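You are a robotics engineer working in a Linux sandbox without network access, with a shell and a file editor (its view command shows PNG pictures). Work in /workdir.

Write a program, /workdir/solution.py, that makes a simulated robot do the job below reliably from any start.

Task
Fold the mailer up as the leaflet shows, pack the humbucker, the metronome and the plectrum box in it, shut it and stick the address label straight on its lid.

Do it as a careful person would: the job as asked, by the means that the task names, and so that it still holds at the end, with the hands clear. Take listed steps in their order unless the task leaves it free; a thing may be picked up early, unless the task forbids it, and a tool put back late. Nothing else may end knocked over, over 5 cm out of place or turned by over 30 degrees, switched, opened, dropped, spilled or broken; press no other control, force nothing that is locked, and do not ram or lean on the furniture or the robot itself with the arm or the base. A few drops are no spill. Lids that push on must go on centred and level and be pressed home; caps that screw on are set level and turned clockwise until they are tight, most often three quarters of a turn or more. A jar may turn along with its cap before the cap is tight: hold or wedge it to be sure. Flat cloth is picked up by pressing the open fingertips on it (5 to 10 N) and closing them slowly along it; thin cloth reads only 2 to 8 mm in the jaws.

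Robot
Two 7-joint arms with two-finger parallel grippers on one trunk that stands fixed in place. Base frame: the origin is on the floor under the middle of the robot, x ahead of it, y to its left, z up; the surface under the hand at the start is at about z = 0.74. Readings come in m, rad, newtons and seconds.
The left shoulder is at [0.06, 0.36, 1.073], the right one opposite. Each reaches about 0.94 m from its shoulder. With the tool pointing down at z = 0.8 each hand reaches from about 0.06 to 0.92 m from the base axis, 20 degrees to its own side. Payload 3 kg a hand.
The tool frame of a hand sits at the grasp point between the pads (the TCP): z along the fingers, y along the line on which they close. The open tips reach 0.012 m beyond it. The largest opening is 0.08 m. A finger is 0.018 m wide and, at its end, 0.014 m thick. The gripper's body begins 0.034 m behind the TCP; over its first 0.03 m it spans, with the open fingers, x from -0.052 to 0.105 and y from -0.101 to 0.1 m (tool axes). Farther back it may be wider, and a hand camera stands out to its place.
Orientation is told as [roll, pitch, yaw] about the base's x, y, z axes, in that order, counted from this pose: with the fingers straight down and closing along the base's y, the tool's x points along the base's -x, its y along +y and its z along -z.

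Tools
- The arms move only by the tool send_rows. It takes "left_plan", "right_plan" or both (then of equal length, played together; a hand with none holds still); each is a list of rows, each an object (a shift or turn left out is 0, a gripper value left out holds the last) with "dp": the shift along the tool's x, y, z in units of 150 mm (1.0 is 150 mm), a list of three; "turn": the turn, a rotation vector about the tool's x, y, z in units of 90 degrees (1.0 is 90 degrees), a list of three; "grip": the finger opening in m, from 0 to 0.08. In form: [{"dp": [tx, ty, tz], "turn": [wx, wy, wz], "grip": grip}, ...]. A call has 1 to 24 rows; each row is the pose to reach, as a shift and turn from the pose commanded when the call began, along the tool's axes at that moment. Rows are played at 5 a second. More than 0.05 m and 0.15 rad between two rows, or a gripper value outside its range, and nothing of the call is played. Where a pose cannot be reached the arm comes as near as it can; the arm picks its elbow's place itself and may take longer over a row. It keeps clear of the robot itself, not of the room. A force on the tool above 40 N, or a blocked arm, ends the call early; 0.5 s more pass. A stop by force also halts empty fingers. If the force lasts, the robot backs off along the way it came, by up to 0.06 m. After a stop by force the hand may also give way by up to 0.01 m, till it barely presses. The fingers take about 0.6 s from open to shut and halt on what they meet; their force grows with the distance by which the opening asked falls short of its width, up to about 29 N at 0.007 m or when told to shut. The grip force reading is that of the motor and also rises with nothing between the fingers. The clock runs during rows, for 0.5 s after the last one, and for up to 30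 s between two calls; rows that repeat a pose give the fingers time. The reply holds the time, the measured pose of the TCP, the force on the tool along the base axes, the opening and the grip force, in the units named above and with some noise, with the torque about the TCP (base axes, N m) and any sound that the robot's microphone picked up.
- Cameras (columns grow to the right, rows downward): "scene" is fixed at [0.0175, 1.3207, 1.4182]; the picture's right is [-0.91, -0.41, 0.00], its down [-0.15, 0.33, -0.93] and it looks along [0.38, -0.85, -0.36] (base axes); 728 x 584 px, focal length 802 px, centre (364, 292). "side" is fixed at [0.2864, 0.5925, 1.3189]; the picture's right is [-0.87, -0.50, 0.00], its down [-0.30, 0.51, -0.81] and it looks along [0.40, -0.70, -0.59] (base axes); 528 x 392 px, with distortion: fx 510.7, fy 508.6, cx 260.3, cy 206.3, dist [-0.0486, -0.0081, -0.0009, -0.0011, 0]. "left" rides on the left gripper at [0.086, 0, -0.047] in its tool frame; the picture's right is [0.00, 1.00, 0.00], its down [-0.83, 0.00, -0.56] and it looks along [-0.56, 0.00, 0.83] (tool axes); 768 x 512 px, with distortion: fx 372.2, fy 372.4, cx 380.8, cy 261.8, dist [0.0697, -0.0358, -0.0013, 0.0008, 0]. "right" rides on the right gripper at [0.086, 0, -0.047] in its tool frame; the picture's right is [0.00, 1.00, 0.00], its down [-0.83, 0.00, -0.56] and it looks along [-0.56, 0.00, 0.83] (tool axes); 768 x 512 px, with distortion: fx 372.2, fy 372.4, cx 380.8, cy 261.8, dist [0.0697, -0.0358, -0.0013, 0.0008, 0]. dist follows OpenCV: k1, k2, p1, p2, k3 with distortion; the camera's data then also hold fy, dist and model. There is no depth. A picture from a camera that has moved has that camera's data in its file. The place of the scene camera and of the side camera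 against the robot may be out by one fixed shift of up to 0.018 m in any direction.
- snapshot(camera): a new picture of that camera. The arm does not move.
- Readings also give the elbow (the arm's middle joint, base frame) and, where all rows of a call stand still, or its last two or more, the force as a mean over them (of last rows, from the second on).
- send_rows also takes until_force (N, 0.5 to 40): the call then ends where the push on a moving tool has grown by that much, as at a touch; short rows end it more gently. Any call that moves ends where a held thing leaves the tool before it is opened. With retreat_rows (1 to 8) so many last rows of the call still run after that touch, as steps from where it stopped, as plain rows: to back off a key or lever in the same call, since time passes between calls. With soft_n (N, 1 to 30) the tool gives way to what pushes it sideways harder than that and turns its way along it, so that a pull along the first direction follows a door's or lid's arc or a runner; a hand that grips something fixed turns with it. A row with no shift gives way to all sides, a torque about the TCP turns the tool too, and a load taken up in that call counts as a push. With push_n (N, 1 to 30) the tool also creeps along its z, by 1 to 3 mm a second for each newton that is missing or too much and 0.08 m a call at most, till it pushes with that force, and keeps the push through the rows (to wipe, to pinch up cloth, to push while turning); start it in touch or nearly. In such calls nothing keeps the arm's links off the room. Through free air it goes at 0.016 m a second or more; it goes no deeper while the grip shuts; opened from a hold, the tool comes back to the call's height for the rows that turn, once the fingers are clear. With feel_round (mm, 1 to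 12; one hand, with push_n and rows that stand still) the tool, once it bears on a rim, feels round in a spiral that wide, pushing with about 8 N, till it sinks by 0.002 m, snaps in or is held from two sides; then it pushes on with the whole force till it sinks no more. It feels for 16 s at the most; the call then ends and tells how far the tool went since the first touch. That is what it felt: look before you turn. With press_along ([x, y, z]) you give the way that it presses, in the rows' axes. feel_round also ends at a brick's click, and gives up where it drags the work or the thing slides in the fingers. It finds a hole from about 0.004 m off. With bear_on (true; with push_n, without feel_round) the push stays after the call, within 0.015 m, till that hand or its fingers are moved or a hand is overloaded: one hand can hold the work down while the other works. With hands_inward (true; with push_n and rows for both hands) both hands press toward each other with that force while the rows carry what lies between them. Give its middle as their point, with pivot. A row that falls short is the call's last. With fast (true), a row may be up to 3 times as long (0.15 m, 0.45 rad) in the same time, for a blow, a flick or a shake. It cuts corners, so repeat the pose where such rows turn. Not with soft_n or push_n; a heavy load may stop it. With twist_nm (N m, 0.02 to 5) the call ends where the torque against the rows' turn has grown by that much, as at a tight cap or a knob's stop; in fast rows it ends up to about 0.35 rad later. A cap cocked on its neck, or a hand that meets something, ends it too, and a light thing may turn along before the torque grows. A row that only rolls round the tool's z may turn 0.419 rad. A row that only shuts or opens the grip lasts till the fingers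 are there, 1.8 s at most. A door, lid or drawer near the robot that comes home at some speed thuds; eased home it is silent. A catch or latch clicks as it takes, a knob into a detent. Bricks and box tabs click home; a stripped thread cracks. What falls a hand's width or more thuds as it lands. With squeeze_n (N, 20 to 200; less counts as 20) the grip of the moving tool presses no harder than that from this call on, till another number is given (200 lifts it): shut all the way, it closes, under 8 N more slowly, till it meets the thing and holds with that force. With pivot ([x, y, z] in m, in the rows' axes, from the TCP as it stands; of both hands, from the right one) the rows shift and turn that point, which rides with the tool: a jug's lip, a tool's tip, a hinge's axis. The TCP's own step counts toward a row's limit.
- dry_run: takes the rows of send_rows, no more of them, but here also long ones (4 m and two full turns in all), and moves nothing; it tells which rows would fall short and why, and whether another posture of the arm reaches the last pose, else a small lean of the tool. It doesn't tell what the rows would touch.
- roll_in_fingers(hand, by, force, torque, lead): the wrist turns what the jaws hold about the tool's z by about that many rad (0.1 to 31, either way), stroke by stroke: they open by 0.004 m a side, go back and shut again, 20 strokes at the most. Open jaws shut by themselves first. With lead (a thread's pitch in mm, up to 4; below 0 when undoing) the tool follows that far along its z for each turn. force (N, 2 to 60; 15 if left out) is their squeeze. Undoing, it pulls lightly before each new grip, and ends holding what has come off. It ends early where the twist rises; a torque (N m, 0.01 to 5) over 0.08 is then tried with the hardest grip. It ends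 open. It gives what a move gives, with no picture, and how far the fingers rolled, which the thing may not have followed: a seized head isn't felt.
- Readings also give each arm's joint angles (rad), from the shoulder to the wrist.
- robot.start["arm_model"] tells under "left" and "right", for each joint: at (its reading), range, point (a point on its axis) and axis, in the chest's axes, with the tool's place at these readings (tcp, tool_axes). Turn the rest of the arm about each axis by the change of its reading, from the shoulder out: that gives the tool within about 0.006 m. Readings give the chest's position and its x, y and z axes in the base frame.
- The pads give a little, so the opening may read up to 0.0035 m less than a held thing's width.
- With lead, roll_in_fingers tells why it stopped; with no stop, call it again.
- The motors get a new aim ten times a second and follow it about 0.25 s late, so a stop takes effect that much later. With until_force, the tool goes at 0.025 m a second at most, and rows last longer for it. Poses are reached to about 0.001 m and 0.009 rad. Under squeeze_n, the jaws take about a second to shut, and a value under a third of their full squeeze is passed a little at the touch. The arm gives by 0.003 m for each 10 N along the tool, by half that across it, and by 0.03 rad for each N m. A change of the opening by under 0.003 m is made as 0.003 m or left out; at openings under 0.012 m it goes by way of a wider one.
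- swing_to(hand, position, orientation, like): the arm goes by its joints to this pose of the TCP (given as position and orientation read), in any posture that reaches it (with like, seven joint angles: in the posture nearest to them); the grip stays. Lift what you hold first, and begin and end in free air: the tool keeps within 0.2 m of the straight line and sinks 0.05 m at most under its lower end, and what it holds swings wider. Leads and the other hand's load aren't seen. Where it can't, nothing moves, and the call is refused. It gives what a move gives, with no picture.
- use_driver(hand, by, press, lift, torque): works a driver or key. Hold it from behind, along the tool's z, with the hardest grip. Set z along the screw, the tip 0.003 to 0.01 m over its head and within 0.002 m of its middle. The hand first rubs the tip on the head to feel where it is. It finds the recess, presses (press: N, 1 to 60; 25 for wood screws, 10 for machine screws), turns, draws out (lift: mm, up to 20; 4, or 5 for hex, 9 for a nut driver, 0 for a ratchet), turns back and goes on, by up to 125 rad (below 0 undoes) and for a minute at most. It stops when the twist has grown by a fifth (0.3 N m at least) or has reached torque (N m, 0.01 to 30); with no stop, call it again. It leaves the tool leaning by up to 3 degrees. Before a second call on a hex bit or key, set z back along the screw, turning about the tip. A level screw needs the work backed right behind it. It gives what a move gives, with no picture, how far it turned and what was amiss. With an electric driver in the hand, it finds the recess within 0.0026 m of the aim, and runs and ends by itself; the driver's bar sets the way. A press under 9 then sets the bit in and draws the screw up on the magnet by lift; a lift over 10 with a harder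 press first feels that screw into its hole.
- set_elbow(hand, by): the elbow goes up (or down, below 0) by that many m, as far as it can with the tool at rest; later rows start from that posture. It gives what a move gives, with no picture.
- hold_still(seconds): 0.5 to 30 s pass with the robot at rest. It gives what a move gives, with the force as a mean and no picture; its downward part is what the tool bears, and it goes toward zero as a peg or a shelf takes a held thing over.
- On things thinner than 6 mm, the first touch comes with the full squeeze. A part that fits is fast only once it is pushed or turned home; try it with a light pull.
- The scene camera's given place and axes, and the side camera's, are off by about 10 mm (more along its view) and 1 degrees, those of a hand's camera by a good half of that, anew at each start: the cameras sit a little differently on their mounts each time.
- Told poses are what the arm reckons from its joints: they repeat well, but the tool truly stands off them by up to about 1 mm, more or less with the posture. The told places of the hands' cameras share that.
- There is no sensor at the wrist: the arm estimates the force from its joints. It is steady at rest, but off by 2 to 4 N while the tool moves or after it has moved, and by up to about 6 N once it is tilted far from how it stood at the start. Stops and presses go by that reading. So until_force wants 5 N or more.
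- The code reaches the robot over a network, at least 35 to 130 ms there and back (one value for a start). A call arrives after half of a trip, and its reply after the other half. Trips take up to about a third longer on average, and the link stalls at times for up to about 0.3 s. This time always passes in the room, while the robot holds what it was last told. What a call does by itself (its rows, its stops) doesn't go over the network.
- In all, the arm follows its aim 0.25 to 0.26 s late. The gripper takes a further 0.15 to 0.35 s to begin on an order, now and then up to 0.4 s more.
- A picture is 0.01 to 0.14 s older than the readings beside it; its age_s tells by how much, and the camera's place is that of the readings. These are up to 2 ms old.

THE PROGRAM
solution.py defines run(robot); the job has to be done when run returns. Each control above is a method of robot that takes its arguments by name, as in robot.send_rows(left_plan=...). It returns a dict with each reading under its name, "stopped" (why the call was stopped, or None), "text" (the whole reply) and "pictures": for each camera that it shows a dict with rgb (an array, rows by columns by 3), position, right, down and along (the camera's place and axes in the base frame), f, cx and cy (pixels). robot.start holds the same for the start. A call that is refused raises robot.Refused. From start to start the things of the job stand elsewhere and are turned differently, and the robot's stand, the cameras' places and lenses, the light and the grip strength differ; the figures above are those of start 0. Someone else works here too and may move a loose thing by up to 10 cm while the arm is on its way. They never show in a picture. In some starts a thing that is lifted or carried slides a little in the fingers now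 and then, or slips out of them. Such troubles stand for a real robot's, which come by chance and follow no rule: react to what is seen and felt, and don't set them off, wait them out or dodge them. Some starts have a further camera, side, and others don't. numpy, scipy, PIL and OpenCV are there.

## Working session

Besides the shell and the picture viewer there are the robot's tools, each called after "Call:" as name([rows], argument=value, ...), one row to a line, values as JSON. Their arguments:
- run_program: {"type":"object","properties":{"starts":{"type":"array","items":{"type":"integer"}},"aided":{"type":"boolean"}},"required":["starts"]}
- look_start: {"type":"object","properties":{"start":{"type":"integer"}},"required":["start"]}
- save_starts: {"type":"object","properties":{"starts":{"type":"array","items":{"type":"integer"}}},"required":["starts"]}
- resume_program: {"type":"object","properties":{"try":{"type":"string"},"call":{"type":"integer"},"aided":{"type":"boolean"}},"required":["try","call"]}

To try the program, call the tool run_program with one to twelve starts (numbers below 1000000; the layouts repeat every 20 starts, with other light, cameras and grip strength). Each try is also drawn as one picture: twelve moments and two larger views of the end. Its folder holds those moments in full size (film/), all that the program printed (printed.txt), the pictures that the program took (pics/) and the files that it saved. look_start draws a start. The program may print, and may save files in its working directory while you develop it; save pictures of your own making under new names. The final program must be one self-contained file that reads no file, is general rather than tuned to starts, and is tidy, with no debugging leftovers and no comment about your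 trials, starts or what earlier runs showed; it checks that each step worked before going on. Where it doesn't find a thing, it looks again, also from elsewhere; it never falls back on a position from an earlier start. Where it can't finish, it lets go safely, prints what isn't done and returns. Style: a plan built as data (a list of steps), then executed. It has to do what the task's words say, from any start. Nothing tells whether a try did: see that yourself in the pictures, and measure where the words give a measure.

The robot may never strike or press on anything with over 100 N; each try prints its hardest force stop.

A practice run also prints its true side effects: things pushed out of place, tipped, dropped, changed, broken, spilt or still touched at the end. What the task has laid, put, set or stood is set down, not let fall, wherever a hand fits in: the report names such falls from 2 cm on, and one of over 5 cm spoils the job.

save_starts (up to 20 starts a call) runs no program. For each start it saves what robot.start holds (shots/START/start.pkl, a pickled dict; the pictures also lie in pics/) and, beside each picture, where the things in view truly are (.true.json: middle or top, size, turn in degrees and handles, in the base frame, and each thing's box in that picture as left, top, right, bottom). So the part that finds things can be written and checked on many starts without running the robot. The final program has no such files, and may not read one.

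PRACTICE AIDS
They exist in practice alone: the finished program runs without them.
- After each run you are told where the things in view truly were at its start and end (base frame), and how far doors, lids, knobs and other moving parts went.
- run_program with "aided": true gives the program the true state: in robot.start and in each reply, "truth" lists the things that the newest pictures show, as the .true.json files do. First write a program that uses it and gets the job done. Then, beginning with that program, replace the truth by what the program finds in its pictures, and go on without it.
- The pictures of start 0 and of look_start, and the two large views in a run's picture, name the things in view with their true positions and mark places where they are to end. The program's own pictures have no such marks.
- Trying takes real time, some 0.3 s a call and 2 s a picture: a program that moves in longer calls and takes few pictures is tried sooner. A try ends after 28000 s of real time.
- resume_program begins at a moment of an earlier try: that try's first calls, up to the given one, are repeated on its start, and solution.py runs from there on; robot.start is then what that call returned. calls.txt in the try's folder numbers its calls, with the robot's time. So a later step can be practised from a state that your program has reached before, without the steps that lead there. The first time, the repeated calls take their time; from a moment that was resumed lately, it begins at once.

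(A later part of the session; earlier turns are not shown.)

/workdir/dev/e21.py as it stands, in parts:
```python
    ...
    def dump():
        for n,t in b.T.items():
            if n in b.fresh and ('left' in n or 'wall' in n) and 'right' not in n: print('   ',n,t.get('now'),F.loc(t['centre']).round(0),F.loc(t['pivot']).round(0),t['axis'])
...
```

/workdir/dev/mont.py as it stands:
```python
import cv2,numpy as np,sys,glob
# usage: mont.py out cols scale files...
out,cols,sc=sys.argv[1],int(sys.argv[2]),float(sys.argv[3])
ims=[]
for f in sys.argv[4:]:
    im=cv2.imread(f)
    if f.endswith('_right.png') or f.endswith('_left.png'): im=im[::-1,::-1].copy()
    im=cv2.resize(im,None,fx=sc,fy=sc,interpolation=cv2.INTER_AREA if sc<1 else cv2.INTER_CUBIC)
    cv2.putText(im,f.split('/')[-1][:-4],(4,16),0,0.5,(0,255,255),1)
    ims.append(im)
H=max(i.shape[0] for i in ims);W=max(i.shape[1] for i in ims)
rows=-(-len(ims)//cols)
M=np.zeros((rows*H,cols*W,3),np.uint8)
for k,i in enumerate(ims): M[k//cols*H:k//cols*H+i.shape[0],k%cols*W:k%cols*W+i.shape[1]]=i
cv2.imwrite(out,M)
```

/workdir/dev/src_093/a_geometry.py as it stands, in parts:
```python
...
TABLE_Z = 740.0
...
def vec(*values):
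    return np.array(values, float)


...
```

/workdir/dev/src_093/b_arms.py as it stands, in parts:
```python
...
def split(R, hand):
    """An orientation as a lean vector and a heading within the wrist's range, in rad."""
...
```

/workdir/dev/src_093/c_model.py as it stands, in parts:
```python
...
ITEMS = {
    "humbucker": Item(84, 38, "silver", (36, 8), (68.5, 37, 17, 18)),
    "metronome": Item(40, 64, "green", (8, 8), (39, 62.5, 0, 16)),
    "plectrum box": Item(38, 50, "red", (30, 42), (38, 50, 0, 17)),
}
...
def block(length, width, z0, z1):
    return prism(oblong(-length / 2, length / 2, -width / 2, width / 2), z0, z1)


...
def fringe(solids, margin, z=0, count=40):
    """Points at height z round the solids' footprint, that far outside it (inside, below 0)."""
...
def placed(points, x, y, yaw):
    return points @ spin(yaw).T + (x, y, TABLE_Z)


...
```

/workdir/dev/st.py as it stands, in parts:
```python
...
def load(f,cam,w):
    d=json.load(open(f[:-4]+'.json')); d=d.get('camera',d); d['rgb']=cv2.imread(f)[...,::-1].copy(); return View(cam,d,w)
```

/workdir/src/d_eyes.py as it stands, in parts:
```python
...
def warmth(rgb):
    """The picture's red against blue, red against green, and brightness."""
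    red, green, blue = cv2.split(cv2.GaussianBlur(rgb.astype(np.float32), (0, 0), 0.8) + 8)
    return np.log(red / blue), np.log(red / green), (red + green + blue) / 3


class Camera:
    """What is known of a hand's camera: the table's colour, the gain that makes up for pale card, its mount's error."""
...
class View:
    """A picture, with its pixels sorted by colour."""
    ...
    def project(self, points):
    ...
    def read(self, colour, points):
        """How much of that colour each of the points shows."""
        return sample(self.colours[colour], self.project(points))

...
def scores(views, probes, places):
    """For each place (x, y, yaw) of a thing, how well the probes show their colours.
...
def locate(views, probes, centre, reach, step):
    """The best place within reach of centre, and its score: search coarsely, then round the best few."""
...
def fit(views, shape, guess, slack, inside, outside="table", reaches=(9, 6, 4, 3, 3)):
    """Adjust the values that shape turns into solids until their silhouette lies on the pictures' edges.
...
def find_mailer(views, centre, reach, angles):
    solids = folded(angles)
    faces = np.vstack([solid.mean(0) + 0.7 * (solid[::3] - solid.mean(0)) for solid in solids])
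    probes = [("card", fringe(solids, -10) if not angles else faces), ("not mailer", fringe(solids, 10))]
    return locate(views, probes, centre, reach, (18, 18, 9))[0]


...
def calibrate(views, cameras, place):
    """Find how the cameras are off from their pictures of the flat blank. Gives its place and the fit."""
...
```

View /tmp/m1.png

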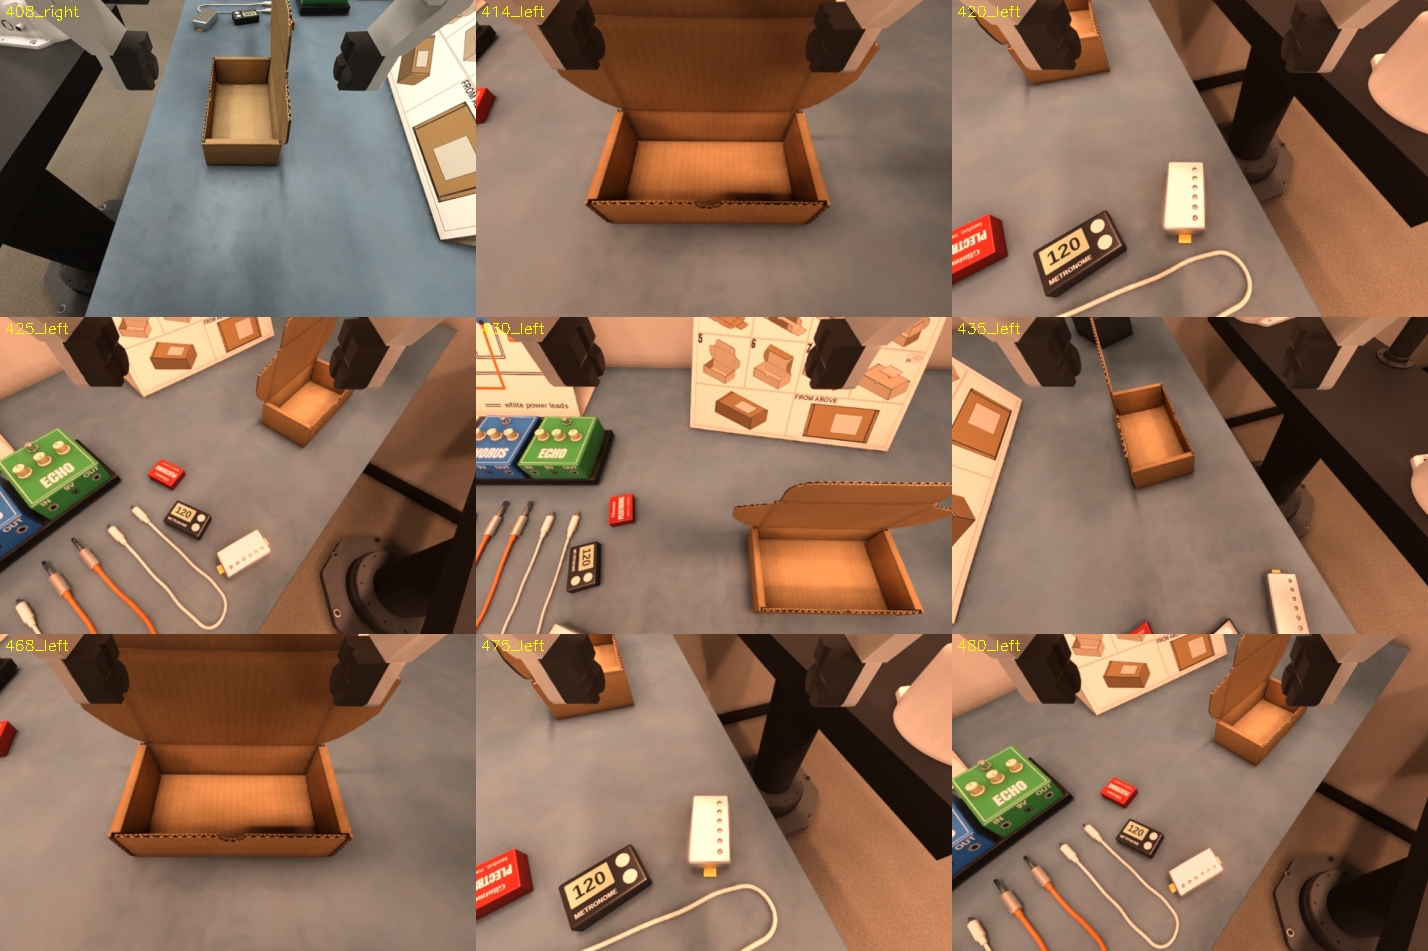

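```bash
cd /workdir; cat dev/st.py; cat /tmp/surv.py; cat /tmp/s240.py; cat /tmp/reg.py; P=runs/093_start266/pics; python dev/mont.py /tmp/m1.png 3 0.62 $P/004_left.png $P/015_left.png $P/026_left.png $P/054_left.png $P/067_left.png $P/073_left.png $P/079_left.png $P/370_left.png $P/385_left.png
```

```text
import sys,glob,json,pickle,re; sys.path.insert(0,'/workdir/dev'); from picat import pics
exec(''.join(open(f).read() for f in sorted(glob.glob('/workdir/src/[a-j]_*.py'))))
np.set_printoptions(precision=1,suppress=True,linewidth=200)
def state(run,i):
    st=pickle.load(open(f'/workdir/runs/{run}/state{i}.pkl','rb'))[0]; job=Job.__new__(Job)
    for k,v in st.items():
        if k=='cameras': v={h:Camera.__new__(Camera) for h in v}; [v[h].__dict__.update(st[k][h]) for h in v]
        if k in('room','bulky') and v is not None: v=Room(v)
        setattr(job,k,v)
    return job
def load(f,cam,w):
    d=json.load(open(f[:-4]+'.json')); d=d.get('camera',d); d['rgb']=cv2.imread(f)[...,::-1].copy(); return View(cam,d,w)
import sys,os
src=sys.argv[1]
exec(open('dev/st.py').read().replace('/workdir/src/',f'/workdir/{src}/'))
def pic(f):
    d=json.load(open(f[:-4]+'.json')); d=d.get('camera',d); d['rgb']=cv2.imread(f)[...,::-1].copy(); return d
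for run in sys.argv[2:]:
    fs=sorted(glob.glob(f'runs/{run}/pics/*_left.png')+glob.glob(f'runs/{run}/pics/*_right.png'))[2:12]
    job=Job.__new__(Job); job.sites={}
    cams=[Camera(pic(f)) for f in fs[:2]]
    views=[View(cams[i%2],pic(f),80) for i,f in enumerate(fs)]
    place=find_mailer(views[:2]+views[-4:-2],(520,-30,0),(240,250,180),{})
    job.place,share=calibrate(views,cams,place)
    job.items={name: find_item(views[::2], name, (560, 200), (320, 260)) for name in ITEMS}
    job.label=find_feeder(views[1::2], (520, -360, -90), (260, 200, 90)); job.edge=find_edge(views)
    try: map_bench(job,views)
    except Exception as e: print('ERR',e)
    print(run,[round(float(getattr(c,'gain',1)),2) for c in cams],job.place,round(share,2),*job.items.values(),job.label,job.edge,*[s[:2] for s in job.sites.values()],flush=True)
exec(open('dev/st.py').read())
import time
run=sys.argv[1]
fs=sorted(glob.glob(f'runs/{run}/pics/*_left.png')+glob.glob(f'runs/{run}/pics/*_right.png'))[2:12]
def pic(f):
    d=json.load(open(f[:-4]+'.json')); d=d.get('camera',d); d['rgb']=cv2.imread(f)[...,::-1].copy(); return d
cams=[Camera(pic(f)) for f in fs[:2]]
views=[View(cams[i%2],pic(f),80) for i,f in enumerate(fs)]
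print([(c.hue,c.flush) for c in cams])
place=find_mailer(views[:2]+views[-4:-2],(520,-30,0),(240,250,180),{})
place,share=calibrate(views,cams,place); print(place,share,[c.error for c in cams])
out=[]
for v in views:
    hue,flush,level=warmth(v.picture['rgb']); hue-=v.camera.hue
    m=np.zeros(hue.shape,np.uint8)
    for s in mailer_at(place,{}): cv2.fillConvexPoly(m,cv2.convexHull(np.int32(v.project(s))),1)
    m=morph(m,cv2.MORPH_ERODE,9)&(v.colours['seen']>0)
    print(np.round(np.quantile(hue[m],(.05,.5,.95)),2).tolist(),'card share %.2f'%v.colours['card'][m].mean(), v.picture['rgb'][m].mean(0))
    out.append(np.uint8(np.dstack([v.colours['table'],v.colours['thing'],v.colours['card']])*255)[::2,::2])
cv2.imwrite('/tmp/m.png',np.vstack([np.hstack(out[::2]),np.hstack(out[1::2])]))
exec(open('dev/st.py').read())
def pic(f):
    d=json.load(open(f[:-4]+'.json')); d=d.get('camera',d); d['rgb']=cv2.imread(f)[...,::-1].copy(); return d
for run in sys.argv[1:]:
    allp=pics(run); gains={h:Camera(pic(f)).gain for h,(n,f) in zip(HANDS,allp[:2])}; looks=pics(run,'look/'); row=[]
    for i in (3,4,5,6,8,9,11,13,15,16,17,18):
        job=state(run,i); n=pickle.load(open(f'/workdir/runs/{run}/state{i}.pkl','rb'))[1]
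        two=[f for k,f in looks if k<=n][-2:]; out=[]
        for g in (0,1):
            for h in HANDS: job.cameras[h].gain=gains[h] if g else 1
            views=[load(f,job.cameras['left' if 'left' in f else 'right'],80) for f in two]
            out.append(fit_mailer(views,job.place,job.angles,[k for k in job.angles if k in SPRINGY]))
        row.append(f"{i}:{out[0][2]:.2f}/{out[1][2]:.2f}({np.abs(out[0][0]-out[1][0]).max():.1f})")
    print(run,gains,*row,flush=True)
    job=state(run,19)
    for h in HANDS: job.cameras[h].gain=gains[h]
    f=pics(run,'find_label_on_lid')[-1][1]; print('   label',find_label([load(f,job.cameras['right'],80)],job.place,(60,30,45),TOP))
    fs=[f for k,f in pics(run,'is_packed')]; box=job.box()
    print('   packed',[[bool(shows_in_box([load(f,job.cameras['left'],80)],name,place_in(box,BERTHS[name].u,BERTHS[name].stand+BERTHS[name].shift),(10,10,0))) for name in ITEMS] for f in fs])
    for k,f in pics(run,'/sight/')[:8]:
        v=load(f,job.cameras['left'],80); c=v.place+v.axes[:,2]*(750-v.place[2])/v.axes[2,2]
        print('   ',k,[name for name in ITEMS if find_item([v],name,c[:2],(130,130)) is not None],end='')
    print()
```

View /tmp/m1.png

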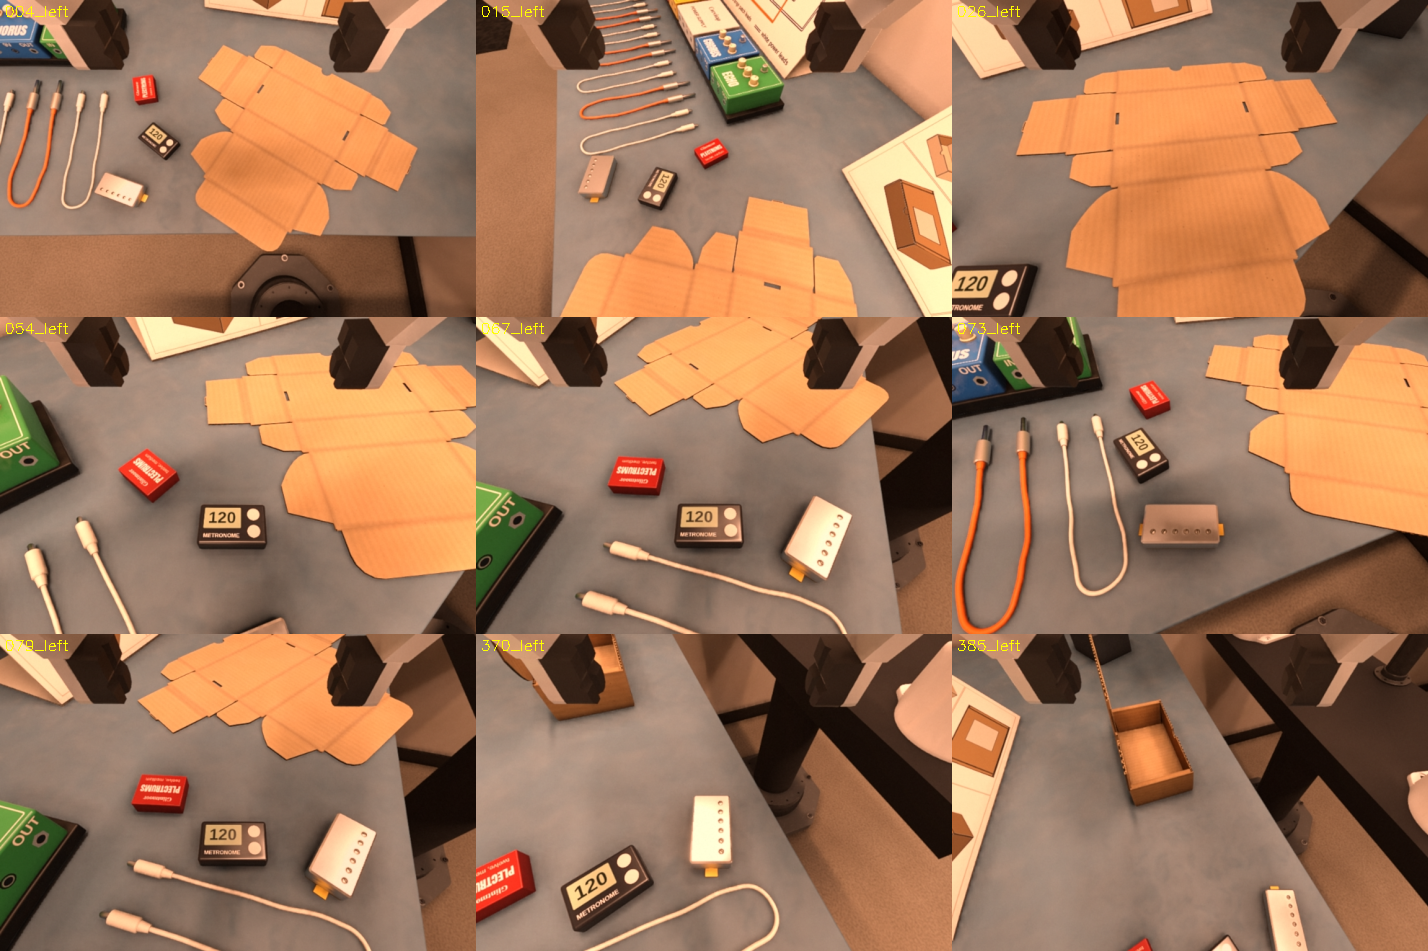

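```bash
cd /workdir; cat > /tmp/s266.py <<'EOF'
exec(open('dev/st.py').read())
def pic(f):
    d=json.load(open(f[:-4]+'.json')); d=d.get('camera',d); d['rgb']=cv2.imread(f)[...,::-1].copy(); return d
run='093_start266'
fs=sorted(glob.glob(f'runs/{run}/pics/*_left.png')+glob.glob(f'runs/{run}/pics/*_right.png'))[2:12]
cams=[Camera(pic(f)) for f in fs[:2]]
views=[View(cams[i%2],pic(f),80) for i,f in enumerate(fs)]
place=find_mailer(views[:2]+views[-4:-2],(520,-30,0),(240,250,180),{})
place,share=calibrate(views,cams,place); print(place,share,[(c.error,c.gain,c.hue,c.flush) for c in cams])
pickle.dump([c.__dict__ for c in cams],open('/tmp/c266.pkl','wb'))
out=[]
for n in (370,375,380,385):
    v=load(f'runs/{run}/pics/{n}_left.png',cams[0],80)
    item=ITEMS['humbucker']; solid=block(*item.shown)
    probes = [("thing", fringe([solid], -4, 16, 16)), ("ground", fringe([solid], 14, 10, 16)), (item.colour, block(*item.mark, 17, 17)[:4]),("not green", fringe([solid], -12, 17, 12))]
    true=np.array([[420,393,-110.]])
    print(n,[float(scores([v],[p],true)[0].round(2)) for p in probes], locate([v],probes,(420,393,0),(130,130,89),(10,10,20)), fit([v], lambda place: [placed(solid, *place)], true[0], (15, 15, 25),"thing", "ground"))
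    hue,flush,level=warmth(v.picture['rgb']); 
    px=v.project(vec(420,393,TABLE_Z+18)).astype(int); 
    if 0<=px[1]<512: print(px,v.rgb[px[1],px[0]],(hue[px[1],px[0]]-cams[0].hue)*100,(flush[px[1],px[0]]-cams[0].flush)*100)
    m=np.uint8(np.dstack([v.colours['table'],v.colours['thing']*(1-0.5*v.colours['green']),v.colours['card']])*255)
    out.append(np.vstack([v.picture['rgb'][...,::-1],m])[::2,::2])
cv2.imwrite('/tmp/m.png',np.hstack(out))
EOF
python /tmp/s266.py
```

```text
[570.1  75.9  58. ] 0.8207597645799893 [(array([-4.2,  0.7,  7. ,  0.5, -0.3, -0.3]), np.float32(1.0690792), np.float32(0.2823021), np.float32(0.15936229)), (array([ 2.9,  1.1, -6.7, -1.3,  0.1, -0.3]), np.float32(1.0957628), np.float32(-0.1414088), np.float32(-0.10540826))]
370 [0.92, 0.99, 0.0, 0.0] (array([327.6, 487.4, -83.2]), np.float64(0.3604693521248761)) (array([ 419.4,  393.2, -111.1]), np.float64(0.6363636363636364))
[389 200] [254.4 254.4 215.3] -12.116246 -15.940228
375 [0.99, 0.99, 0.0, 0.0] (array([324., 403.,  48.]), np.float64(0.362577310608861)) (array([ 419.4,  392.4, -110.3]), np.float64(0.7916666666666666))
[378 130] [255.  254.8 216. ] -12.188943 -15.874748
380 [0.47, 0.56, 0.3, 0.3] (array([550. , 521.4,  16.8]), np.float64(0.1119994002754756)) (array([ 420.4,  392. , -105.9]), np.float64(0.9333333333333333))
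385 [0.77, 0.78, 0.0, 0.05] (array([340. , 397.4,  84.8]), np.float64(0.4271331870293174)) (array([ 419.8,  392.8, -110. ]), np.float64(1.0))
[229  49] [254.6 207.4 161. ] 15.859765 3.8537502
```

View /tmp/m.png

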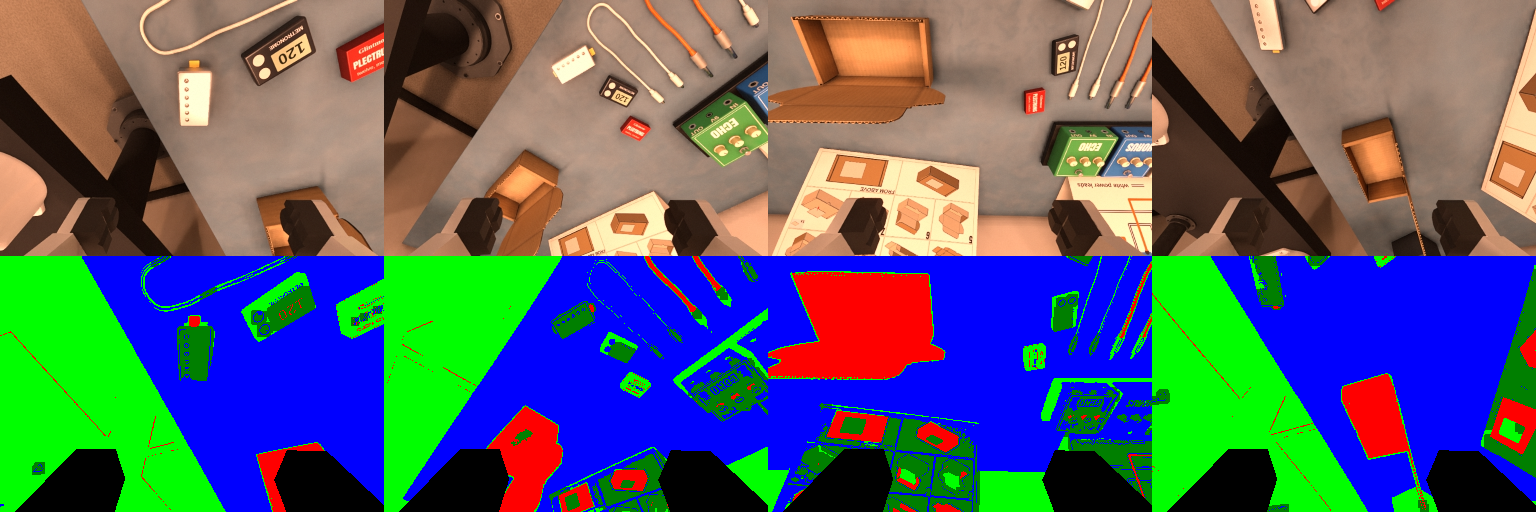

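```bash
cd /workdir; P=runs/093_start260/pics; python dev/mont.py /tmp/m1.png 4 0.5 $P/699_right.png $P/713_right.png $P/734_right.png $P/739_right.png $P/745_right.png $P/760_right.png $P/785_right.png $P/791_right.png $P/806_right.png $P/831_right.png $P/837_right.png $P/852_right.png $P/858_right.png $P/877_right.png $P/880_right.png $P/912_right.png; cat src/j_plan.py
```

```text
# ---------------------------------------------------------------- the plan

# What the step is for, how it is done, the creases that it changes, and how to tell that it worked.
Step = namedtuple("Step", "aim action arguments creases done")


def stands(crease, angle):
    return lambda job: job.angles.get(crease, 0) >= angle


def packing(name):
    return Step("pack the " + name, pack, (name,), ["lid"], partial(is_packed, name=name))


PLAN = [
    Step("find the things", survey, (), None, lambda job: bool(job.sites)),
    Step("make room", make_room, (), None, room_is_made),
    Step("lay out the blank", lay_out_blank, (), None, blank_is_laid_out),
    Step("raise the back wall", raise_back_wall, (), ["back wall"], stands("back wall", 22)),
    Step("fold the front wall", fold_front_wall, (), ["floor", "front wall"], stands("front wall", 68)),
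    Step("fold the back wall", fold_back_wall, (), ["back wall"], stands("back wall", 70)),
    Step("bring the mailer within reach", push_away, (), None, within_reach),
    Step("fold and lock the left end", fold_end, (-1,), side_wall("left"), partial(is_locked, hand="left")),
    Step("fold and lock the right end", fold_end, (1,), side_wall("right"), partial(is_locked, hand="right")),
    packing("humbucker"),
    packing("metronome"),
    Step("push the metronome to the back", push_back, ("metronome",), ["lid"], lambda job: job.pushed_back),
    packing("plectrum box"),
    Step("fold the lid's left wing", fold_wing, (-1,), ["lid", "left lid wing"], stands("left lid wing", 70)),
    Step("fold the lid's right wing", fold_wing, (1,), ["lid", "right lid wing"], stands("right lid wing", 70)),
    Step("crease the tuck flap", crease_tuck_flap, (), ["lid", "tuck flap"], stands("tuck flap", 16)),
    Step("fold the tuck flap", fold_tuck_flap, (), ["lid", "tuck flap"], stands("tuck flap", 38)),
    Step("shut the lid", shut_lid, (), ["lid", "tuck flap"], stands("lid", 84)),
    Step("lay the label on the lid", stick_label, (), [], lambda job: find_label_on_lid(job) is not None),
    Step("press the label on straight", press_label, (), None, lambda job: job.labelled),
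]


def guarded(job, aim, action, *arguments):
    """What the action gives. When it runs into trouble, the hands let go and back off."""
    try:
        return action(job, *arguments)
    except Trouble as trouble:
        print(f"Trouble while trying to {aim}: {trouble}")
        job.back_off()
        return None


def check(job, step):
    if step.creases is not None:
        job.look(*step.creases)
    return bool(step.done(job))


def carry_out(job, step):
    """Try a step up to four times, for as long as its outcome can be seen. Tells whether it worked."""
    for _ in range(4):
        guarded(job, step.aim, step.action, *step.arguments)
        for _ in range(2):
            done = guarded(job, "see the outcome", check, step)
            if done is not None:
                break
        if done is not False:
            return bool(done)
    return False


def run(robot):
    job, steps = Job(robot), list(PLAN)
    while steps and carry_out(job, steps[0]):
        del steps[0]
    if steps:
        job.back_off()
        print("Not done: " + ", ".join(step.aim for step in steps))
    else:
        print("The mailer is packed, shut and labelled.")
```

View /tmp/m1.png

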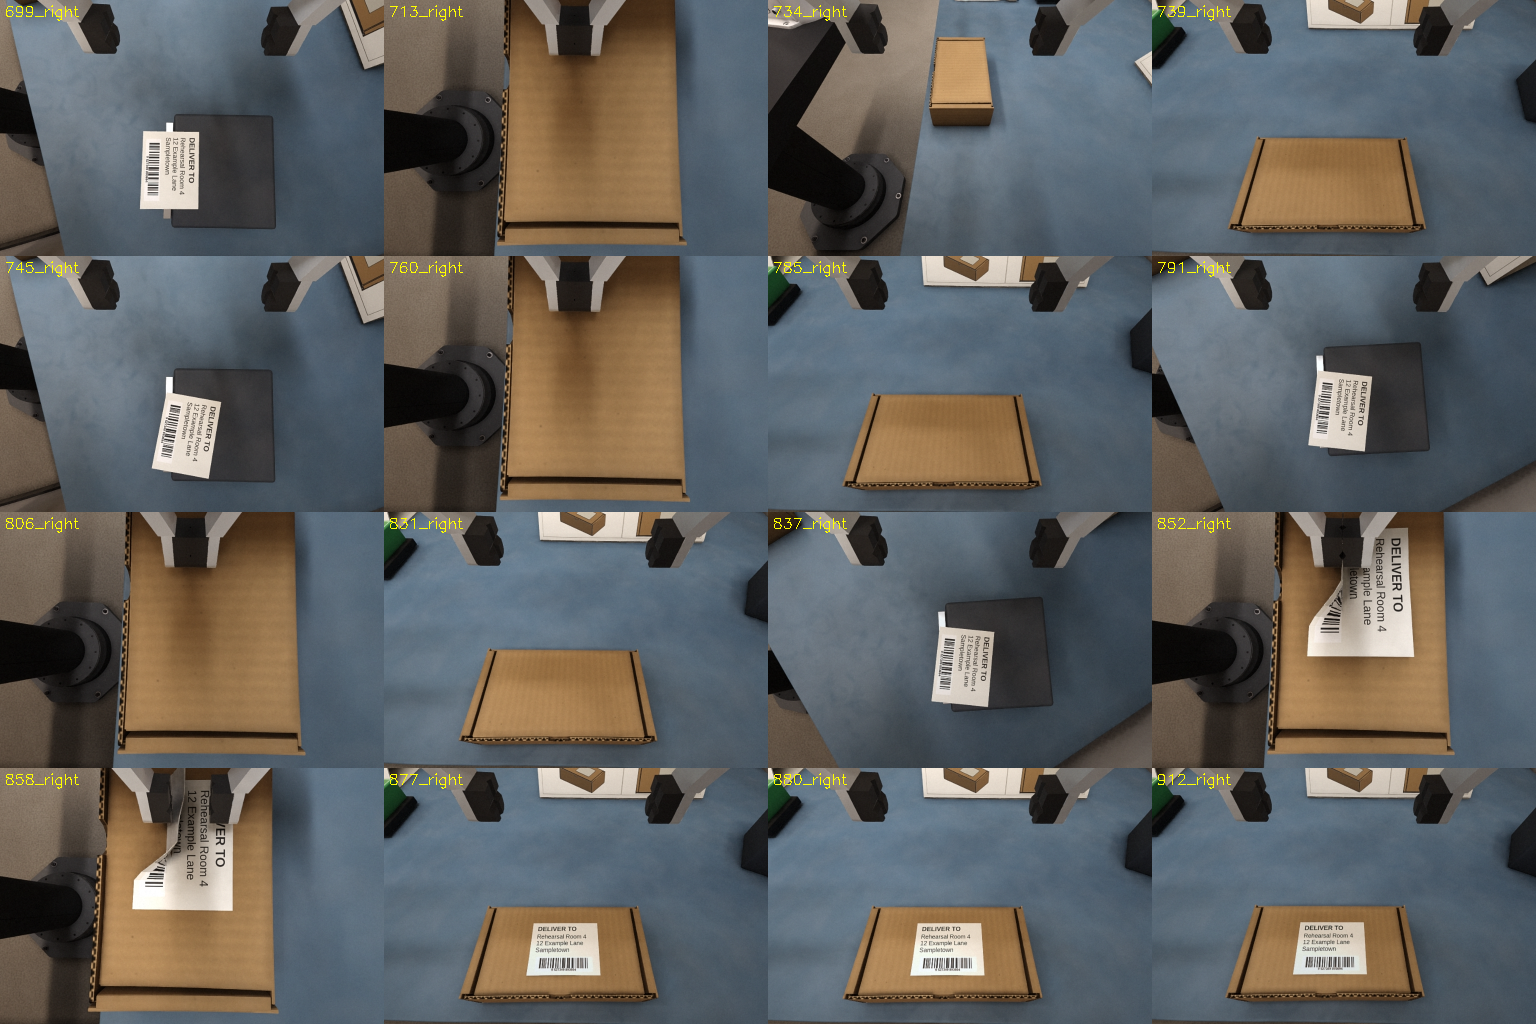

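```bash
cd /workdir; cat > /tmp/cams.py <<'EOF'
exec(open('dev/st.py').read())
def pic(f):
    d=json.load(open(f[:-4]+'.json')); d=d.get('camera',d); d['rgb']=cv2.imread(f)[...,::-1].copy(); return d
for run in sorted(glob.glob('runs/08[4-9]_*')+glob.glob('runs/09*')):
    fs=sorted(glob.glob(f'{run}/pics/*_left.png')+glob.glob(f'{run}/pics/*_right.png'))[2:4]
    if len(fs)<2 or int(fs[0].split('/')[-1][:3])>10: continue
    row=[]
    for f in fs:
        p=pic(f); c=Camera(p); v=View(c,p,80); t=v.colours['table']>0
        row.append('hue %5.2f flush %5.2f gain %.2f table %s'%(c.hue,c.flush,c.gain,np.median(v.rgb[t],0).astype(int)))
    print(run[5:],*row,sep='  |  ')
EOF
python /tmp/cams.py; ls shots | wc -l
```

```text
084_start200  |  hue -0.23 flush -0.14 gain 1.01 table [ 92 105 116]  |  hue -0.22 flush -0.14 gain 1.04 table [ 83  96 106]
084_start201  |  hue -0.20 flush -0.11 gain 1.02 table [108 120 132]  |  hue -0.21 flush -0.12 gain 1.04 table [78 90 99]
084_start203  |  hue -0.20 flush -0.12 gain 1.00 table [105 119 128]  |  hue -0.22 flush -0.11 gain 1.00 table [ 91 102 114]
084_start205  |  hue -0.30 flush -0.19 gain 1.00 table [ 99 119 132]  |  hue -0.28 flush -0.18 gain 1.00 table [ 89 105 115]
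084_start206  |  hue -0.22 flush -0.13 gain 1.00 table [ 93 106 116]  |  hue -0.19 flush -0.11 gain 1.00 table [ 87  97 104]
084_start208  |  hue -0.29 flush -0.14 gain 1.03 table [116 133 153]  |  hue -0.34 flush -0.18 gain 1.05 table [ 92 111 132]
084_start210  |  hue -0.21 flush -0.14 gain 1.02 table [112 127 136]  |  hue -0.21 flush -0.14 gain 1.06 table [ 84  97 103]
084_start216  |  hue -0.19 flush -0.12 gain 1.02 table [120 134 143]  |  hue -0.17 flush -0.10 gain 1.04 table [ 84  92 100]
088_start203  |  hue -0.20 flush -0.12 gain 1.00 table [105 119 128]  |  hue -0.22 flush -0.11 gain 1.00 table [ 91 102 114]
088_start206  |  hue -0.22 flush -0.13 gain 1.00 table [ 93 105 116]  |  hue -0.19 flush -0.11 gain 1.00 table [ 87  97 104]
088_start208  |  hue -0.29 flush -0.14 gain 1.03 table [116 133 153]  |  hue -0.34 flush -0.18 gain 1.05 table [ 92 111 132]
088_start216  |  hue -0.19 flush -0.12 gain 1.02 table [121 134 143]  |  hue -0.17 flush -0.10 gain 1.04 table [ 84  93 100]
089_start206  |  hue -0.22 flush -0.13 gain 1.00 table [ 93 106 116]  |  hue -0.18 flush -0.11 gain 1.00 table [ 87  97 104]
089_start208  |  hue -0.29 flush -0.14 gain 1.03 table [116 133 153]  |  hue -0.34 flush -0.18 gain 1.05 table [ 92 111 132]
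089_start210  |  hue -0.21 flush -0.14 gain 1.02 table [112 127 136]  |  hue -0.20 flush -0.14 gain 1.06 table [ 84  97 103]
089_start216  |  hue -0.19 flush -0.12 gain 1.02 table [120 134 143]  |  hue -0.17 flush -0.10 gain 1.04 table [ 84  92 100]
090_start203  |  hue -0.20 flush -0.12 gain 1.00 table [105 119 128]  |  hue -0.22 flush -0.11 gain 1.00 table [ 91 102 114]
090_start206  |  hue -0.22 flush -0.13 gain 1.00 table [ 93 105 116]  |  hue -0.19 flush -0.11 gain 1.00 table [ 87  97 104]
090_start210  |  hue -0.21 flush -0.14 gain 1.02 table [112 127 136]  |  hue -0.20 flush -0.14 gain 1.06 table [ 84  97 103]
090_start216  |  hue -0.19 flush -0.12 gain 1.02 table [120 134 143]  |  hue -0.17 flush -0.10 gain 1.04 table [ 84  92 100]
091_start222  |  hue -0.20 flush -0.11 gain 1.01 table [114 127 138]  |  hue -0.12 flush -0.07 gain 1.04 table [102 108 113]
091_start224  |  hue -0.36 flush -0.19 gain 1.00 table [ 96 117 137]  |  hue -0.44 flush -0.25 gain 1.00 table [ 65  85 104]
091_start227  |  hue -0.31 flush -0.16 gain 1.01 table [113 132 152]  |  hue -0.32 flush -0.18 gain 1.00 table [ 74  89 103]
091_start229  |  hue -0.21 flush -0.15 gain 1.05 table [129 148 158]  |  hue -0.25 flush -0.17 gain 1.06 table [ 85 101 109]
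091_start231  |  hue -0.29 flush -0.16 gain 1.00 table [ 92 109 125]  |  hue -0.21 flush -0.11 gain 1.00 table [68 76 84]
091_start232  |  hue -0.19 flush -0.12 gain 1.00 table [ 95 107 114]  |  hue -0.16 flush -0.11 gain 1.00 table [76 84 89]
091_start233  |  hue -0.34 flush -0.20 gain 1.00 table [ 91 112 128]  |  hue -0.21 flush -0.11 gain 1.04 table [ 84  94 103]
091_start234  |  hue -0.26 flush -0.14 gain 1.11 table [119 137 155]  |  hue -0.18 flush -0.10 gain 1.12 table [ 88  98 106]
091_start235  |  hue -0.23 flush -0.15 gain 1.00 table [103 120 128]  |  hue -0.22 flush -0.13 gain 1.00 table [ 82  93 102]
091_start237  |  hue -0.20 flush -0.15 gain 1.06 table [108 125 133]  |  hue -0.21 flush -0.14 gain 1.10 table [104 121 130]
091_start238  |  hue -0.18 flush -0.12 gain 1.00 table [ 96 107 113]  |  hue -0.16 flush -0.11 gain 1.00 table [82 91 96]
091_start239  |  hue -0.40 flush -0.23 gain 1.00 table [ 79 100 119]  |  hue -0.35 flush -0.19 gain 1.00 table [ 78  95 112]
092_start240  |  hue -0.22 flush -0.13 gain 1.14 table [147 167 183]  |  hue -0.12 flush -0.08 gain 1.15 table [106 116 120]
092_start241  |  hue -0.27 flush -0.16 gain 1.05 table [116 137 153]  |  hue -0.28 flush -0.17 gain 1.07 table [ 83 100 112]
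092_start243  |  hue -0.26 flush -0.17 gain 1.00 table [106 125 136]  |  hue -0.22 flush -0.16 gain 1.00 table [70 83 88]
092_start244  |  hue -0.24 flush -0.17 gain 1.00 table [ 93 110 117]  |  hue -0.22 flush -0.15 gain 1.03 table [ 82  96 103]
093_start260  |  hue -0.19 flush -0.10 gain 1.04 table [119 132 145]  |  hue -0.26 flush -0.15 gain 1.07 table [ 86 101 114]
093_start262  |  hue -0.21 flush -0.15 gain 1.00 table [77 90 94]  |  hue -0.21 flush -0.13 gain 1.00 table [76 87 94]
093_start264  |  hue -0.20 flush -0.15 gain 1.02 table [115 133 139]  |  hue -0.18 flush -0.12 gain 1.06 table [ 99 112 119]
093_start265  |  hue -0.22 flush -0.14 gain 1.00 table [ 96 110 118]  |  hue -0.22 flush -0.15 gain 1.00 table [ 96 111 119]
093_start266  |  hue  0.28 flush  0.16 gain 1.07 table [151 125 109]  |  hue -0.14 flush -0.11 gain 1.10 table [106 118 123]
093_start267  |  hue -0.23 flush -0.14 gain 1.00 table [112 128 139]  |  hue -0.22 flush -0.14 gain 1.00 table [75 86 94]
093_start268  |  hue -0.18 flush -0.12 gain 1.04 table [102 113 121]  |  hue -0.20 flush -0.13 gain 1.07 table [ 96 110 118]
093_start269  |  hue -0.22 flush -0.15 gain 1.00 table [105 122 129]  |  hue -0.16 flush -0.11 gain 1.03 table [ 86  96 101]
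093_start270  |  hue -0.32 flush -0.17 gain 1.01 table [111 131 150]  |  hue -0.23 flush -0.12 gain 1.06 table [ 94 106 118]
093_start273  |  hue -0.31 flush -0.19 gain 1.00 table [102 123 139]  |  hue -0.32 flush -0.18 gain 1.03 table [ 87 104 122]
093_start276  |  hue -0.29 flush -0.18 gain 1.00 table [ 99 117 131]  |  hue -0.22 flush -0.13 gain 1.02 table [ 81  92 102]
093_start278  |  hue -0.22 flush -0.13 gain 1.00 table [101 115 125]  |  hue -0.16 flush -0.12 gain 1.00 table [ 95 107 111]
20
```

```bash
cd /workdir; ls runs/091_start229 runs/092_start240 | head -70 | tr '\n' ' '; cat dev/picat.py; cat src/h_pack.py | sed -n 1,140p
```

```text
runs/091_start229: calls.txt film film.png pics printed.txt solution.py state0.pkl state1.pkl state10.pkl state11.pkl state12.pkl state13.pkl state14.pkl state15.pkl state16.pkl state17.pkl state18.pkl state19.pkl state2.pkl state3.pkl state4.pkl state5.pkl state6.pkl state7.pkl state8.pkl state9.pkl trace.txt  runs/092_start240: calls.txt film film.png pics printed.txt solution.py state0.pkl trace.txt """picat.py run hand-or-* 'who substring' : lists the pictures taken by calls whose trace line holds the substring"""
import sys,glob,re
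def pics(run,who=''):
    snaps=[l for l in open(f'/workdir/runs/{run}/trace.txt') if ' snapshot ' in l]
    files=sorted((f for f in glob.glob(f'/workdir/runs/{run}/pics/*.png') if not f.split('/')[-1].startswith('000')),key=lambda p:int(p.split('/')[-1].split('_')[0]))
    assert len(files)==len(snaps),(len(files),len(snaps))
    return [(int(l.split()[0]),f) for l,f in zip(snaps,files) if who in l]
if __name__=='__main__': print(*pics(*sys.argv[1:]),sep='\n')
# ---------------------------------------------------------------- packing

# Where the hand comes down with each item (u, v), clear of the lid's wings, the v at which it lets go, and how far
# in front of the item's middle the fingers take it. The open lid lets the hand go no farther back.
Berth = namedtuple("Berth", "u v stand shift")
BERTHS = {"humbucker": Berth(-41.5, -6, -6, 8), "metronome": Berth(27.5, -6, -6, 9), "plectrum box": Berth(28, -22, -16, 0)}
MOST_LEAN = 12                  # a lid that leans in farther leaves the hands no room


def on_lid(lid, length, out=0):
    """The point (v, z) that far along the lid and off its middle plane, the lid shut by that angle."""
    return (51.5, TOP - 1.3) + length * unit(90 + lid) + out * unit(lid)


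def bend_lid_back(job, angle):
    """Hold the box down by its front corner and push the lid back to that angle."""
    arms, box, lid = job.arms, job.box(), job.angles["lid"]

    def on_corner(z):
        return box.at((-95, -42 - 0.4 * max(z - 4, 0), TOP + z), -90, 15, -110, x=-9, grip=0)

    def pushing(lid, u=64):
        return box.at((u, *on_lid(lid, 105, -13)), -100, 55, -10, y=-40, grip=80)

    way_in = [raised(pushing(lid + 12, 190), 40), pushing(lid + 12, 150), pushing(lid + 12)]
    arms.travel("left", in_box(box, -150, -80, 230))
    bear(arms, "left", on_corner, 15, 110)
    arms.go("right", *way_in)
    arms.go("right", *map(pushing, np.linspace(lid, angle, 8)), step=12)
    arms.wait(3)
    arms.go("right", pushing(lid / 2), *way_in[::-1], station(box))
    unbear(arms, "left", on_corner, 110)
    arms.go("left", in_box(box, -150, -80, 230))


def move_box(job, place):
    take_front_wall(job.arms, job.box())
    leave_front_wall(job.arms, slide(job, 1, place))
    job.look()


def keep_in_place(job):
    """Stand the open box's lid up if it leans in, and slide the box back to where it is packed if it has strayed."""
    for angle in (-10, -22, -34):
        if job.angles["lid"] > MOST_LEAN:
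            bend_lid_back(job, angle)
            job.look("lid")
    x, y, yaw = job.place - job.sites["packing"]
    if math.hypot(x, y) > 30 or abs(wrap(yaw)) > 8:
        move_box(job, job.sites["packing"])


def before_lid(job):
    """How far forward the hand keeps while it is higher than the walls, since the lid leans in."""
    return np.interp(job.angles["lid"], (6, MOST_LEAN), (-30, -46))


def above_box(box, grip=80):
    return in_box(box, 0, -45, 180, grip)


def place_in(box, u, v):
    return vec(*box.point(u, v, 0)[:2], box.yaw + 90)


def fetch(job, name, shift, goal):
    """Bring an item to the goal, and pick it up again when it slips."""
    for _ in range(6):
        if carry(job, name, shift, goal):
            return
        put_down(job, name)
    raise Trouble(f"the {name} keeps slipping out of the fingers")


def height_in(box, arms):
    return box.local(arms.aim["left"].p)[2] - TIP


def pack(job, name):
    """Carry an item low to the mailer, lift it over the side wall and set it down."""
    keep_in_place(job)
    arms, berth = job.arms, BERTHS[name]
    arms.travel("left", in_box(job.box(), -230, before_lid(job), 200))
    fetch(job, name, berth.shift, place_in(job.box(), -215, berth.shift + before_lid(job)))
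    if not job.glance("right") or job.angles["lid"] > MOST_LEAN + 3:
        put_down(job, name)
        raise Trouble("the mailer or its lid has been moved")
    box, ahead = job.box(), before_lid(job)
    above = [in_box(box, berth.u, min(berth.v, v), z) for v, z in ((ahead, 82), (-12, 72), (-11, 60))]
    way = [in_box(box, -215, ahead, CARRY_Z), in_box(box, -210, ahead, 82), *above[:2]]
    arms.go("left", *way, step=45)
    if holds(job, name):
        arms.go("left", above[2], in_box(box, berth.u, berth.v, 11), step=5, until_force=8)
    z = height_in(box, arms)
    if z > 20 or not holds(job, name):
        arms.go("left", *above[::-1], *way[1::-1])
        put_down(job, name)
        raise Trouble(f"the {name} was not set down in the box")
    arms.go("left", in_box(box, berth.u, berth.stand, z), step=3)
    arms.grip("left", arms.opening("left") + 5)
    job.packed.add(name)
    arms.go("left", in_box(box, berth.u, berth.stand - 1, z + 15), step=5)
    arms.go("left", *above[::-1], above_box(box))


def is_packed(job, name):
    """Whether the item shows where it was set down or else, by its colour, anywhere in the box."""
    box, berth = job.box(), BERTHS[name]
    views = job.views_from({"left": above_box(box)})
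    place = place_in(box, berth.u, berth.stand + berth.shift)
    if name not in job.packed or not shows_in_box(views, name, place, (10, 10, 0)):
        if not shows_in_box(views, name, place_in(box, 0, 0), (30, 60, 89), by_colour=True):
            return False
    job.items[name] = place
    return True


def push_back(job, name):
    """Come down behind the front wall and push the item to the back wall. Fingertips that land on it drag it along."""
    keep_in_place(job)
    arms, box, u = job.arms, job.box(), BERTHS[name].u
    above = [above_box(box, 30), in_box(box, u, min(before_lid(job), -34.5), 82), in_box(box, u, -34.5, 66)]
    arms.travel("left", above[0])
    arms.go("left", *above[1:])
    job.pushed_back = not arms.go("left", in_box(box, u, -34.5, 13), step=5, until_force=8)
    z = height_in(box, arms)
    if z < 30:
        arms.go("left", in_box(box, u, -3, z), step=4)
        arms.go("left", in_box(box, u, -13, z + 2), in_box(box, u, -13, 60))
    arms.go("left", *above[::-1])


# ---------------------------------------------------------------- wings, tuck flap and lid

# The way of the front finger's pad round a wing's crease: u, its distance ahead of the lid, its height, the opening.
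WING_WAY = [(150, -34, 105, 24), (118, -30, 100, 24), (118, -14, 100, 24), (117, -2, 100, 28), (113, 9, 100, 36),
            (106, 18, 100, 46), (98, 24, 102, 52), (89, 28, 104, 52), (80, 30, 106, 46), (72, 29, 108, 36),
            (65, 26, 110, 29), (60, 21, 110, 23), (57, 16, 110, 17.5), (56, 14, 110, 16)]
```

Call:
save_starts(starts=[1000,1001,1002,1003,1004,1005,1006,1007,1008,1009,1010,1011,1012,1013,1014,1015,1016,1017,1018,1019])

```text
shots/1000: start.pkl, pics/000_scene.true.json, pics/000_right.true.json, pics/000_left.true.json, pics/000_side.true.json
shots/1001: start.pkl, pics/000_scene.true.json, pics/000_right.true.json, pics/000_left.true.json, pics/000_side.true.json
shots/1002: start.pkl, pics/000_scene.true.json, pics/000_right.true.json, pics/000_left.true.json, pics/000_side.true.json
shots/1003: start.pkl, pics/000_scene.true.json, pics/000_right.true.json, pics/000_left.true.json, pics/000_side.true.json
shots/1004: start.pkl, pics/000_scene.true.json, pics/000_right.true.json, pics/000_left.true.json, pics/000_side.true.json
shots/1005: start.pkl, pics/000_scene.true.json, pics/000_right.true.json, pics/000_left.true.json, pics/000_side.true.json
shots/1006: start.pkl, pics/000_scene.true.json, pics/000_right.true.json, pics/000_left.true.json, pics/000_side.true.json
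shots/1007: start.pkl, pics/000_scene.true.json, pics/000_right.true.json, pics/000_left.true.json, pics/000_side.true.json
shots/1008: start.pkl, pics/000_scene.true.json, pics/000_right.true.json, pics/000_left.true.json, pics/000_side.true.json
shots/1009: start.pkl, pics/000_scene.true.json, pics/000_right.true.json, pics/000_left.true.json, pics/000_side.true.json
shots/1010: start.pkl, pics/000_scene.true.json, pics/000_right.true.json, pics/000_left.true.json, pics/000_side.true.json
shots/1011: start.pkl, pics/000_scene.true.json, pics/000_right.true.json, pics/000_left.true.json, pics/000_side.true.json
shots/1012: start.pkl, pics/000_scene.true.json, pics/000_right.true.json, pics/000_left.true.json, pics/000_side.true.json
shots/1013: start.pkl, pics/000_scene.true.json, pics/000_right.true.json, pics/000_left.true.json, pics/000_side.true.json
shots/1014: start.pkl, pics/000_scene.true.json, pics/000_right.true.json, pics/000_left.true.json, pics/000_side.true.json
shots/1015: start.pkl, pics/000_scene.true.json, pics/000_right.true.json, pics/000_left.true.json, pics/000_side.true.json
shots/1016: start.pkl, pics/000_scene.true.json, pics/000_right.true.json, pics/000_left.true.json, pics/000_side.true.json
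shots/1017: start.pkl, pics/000_scene.true.json, pics/000_right.true.json, pics/000_left.true.json, pics/000_side.true.json
shots/1018: start.pkl, pics/000_scene.true.json, pics/000_right.true.json, pics/000_left.true.json, pics/000_side.true.json
shots/1019: start.pkl, pics/000_scene.true.json, pics/000_right.true.json, pics/000_left.true.json, pics/000_side.true.json
```

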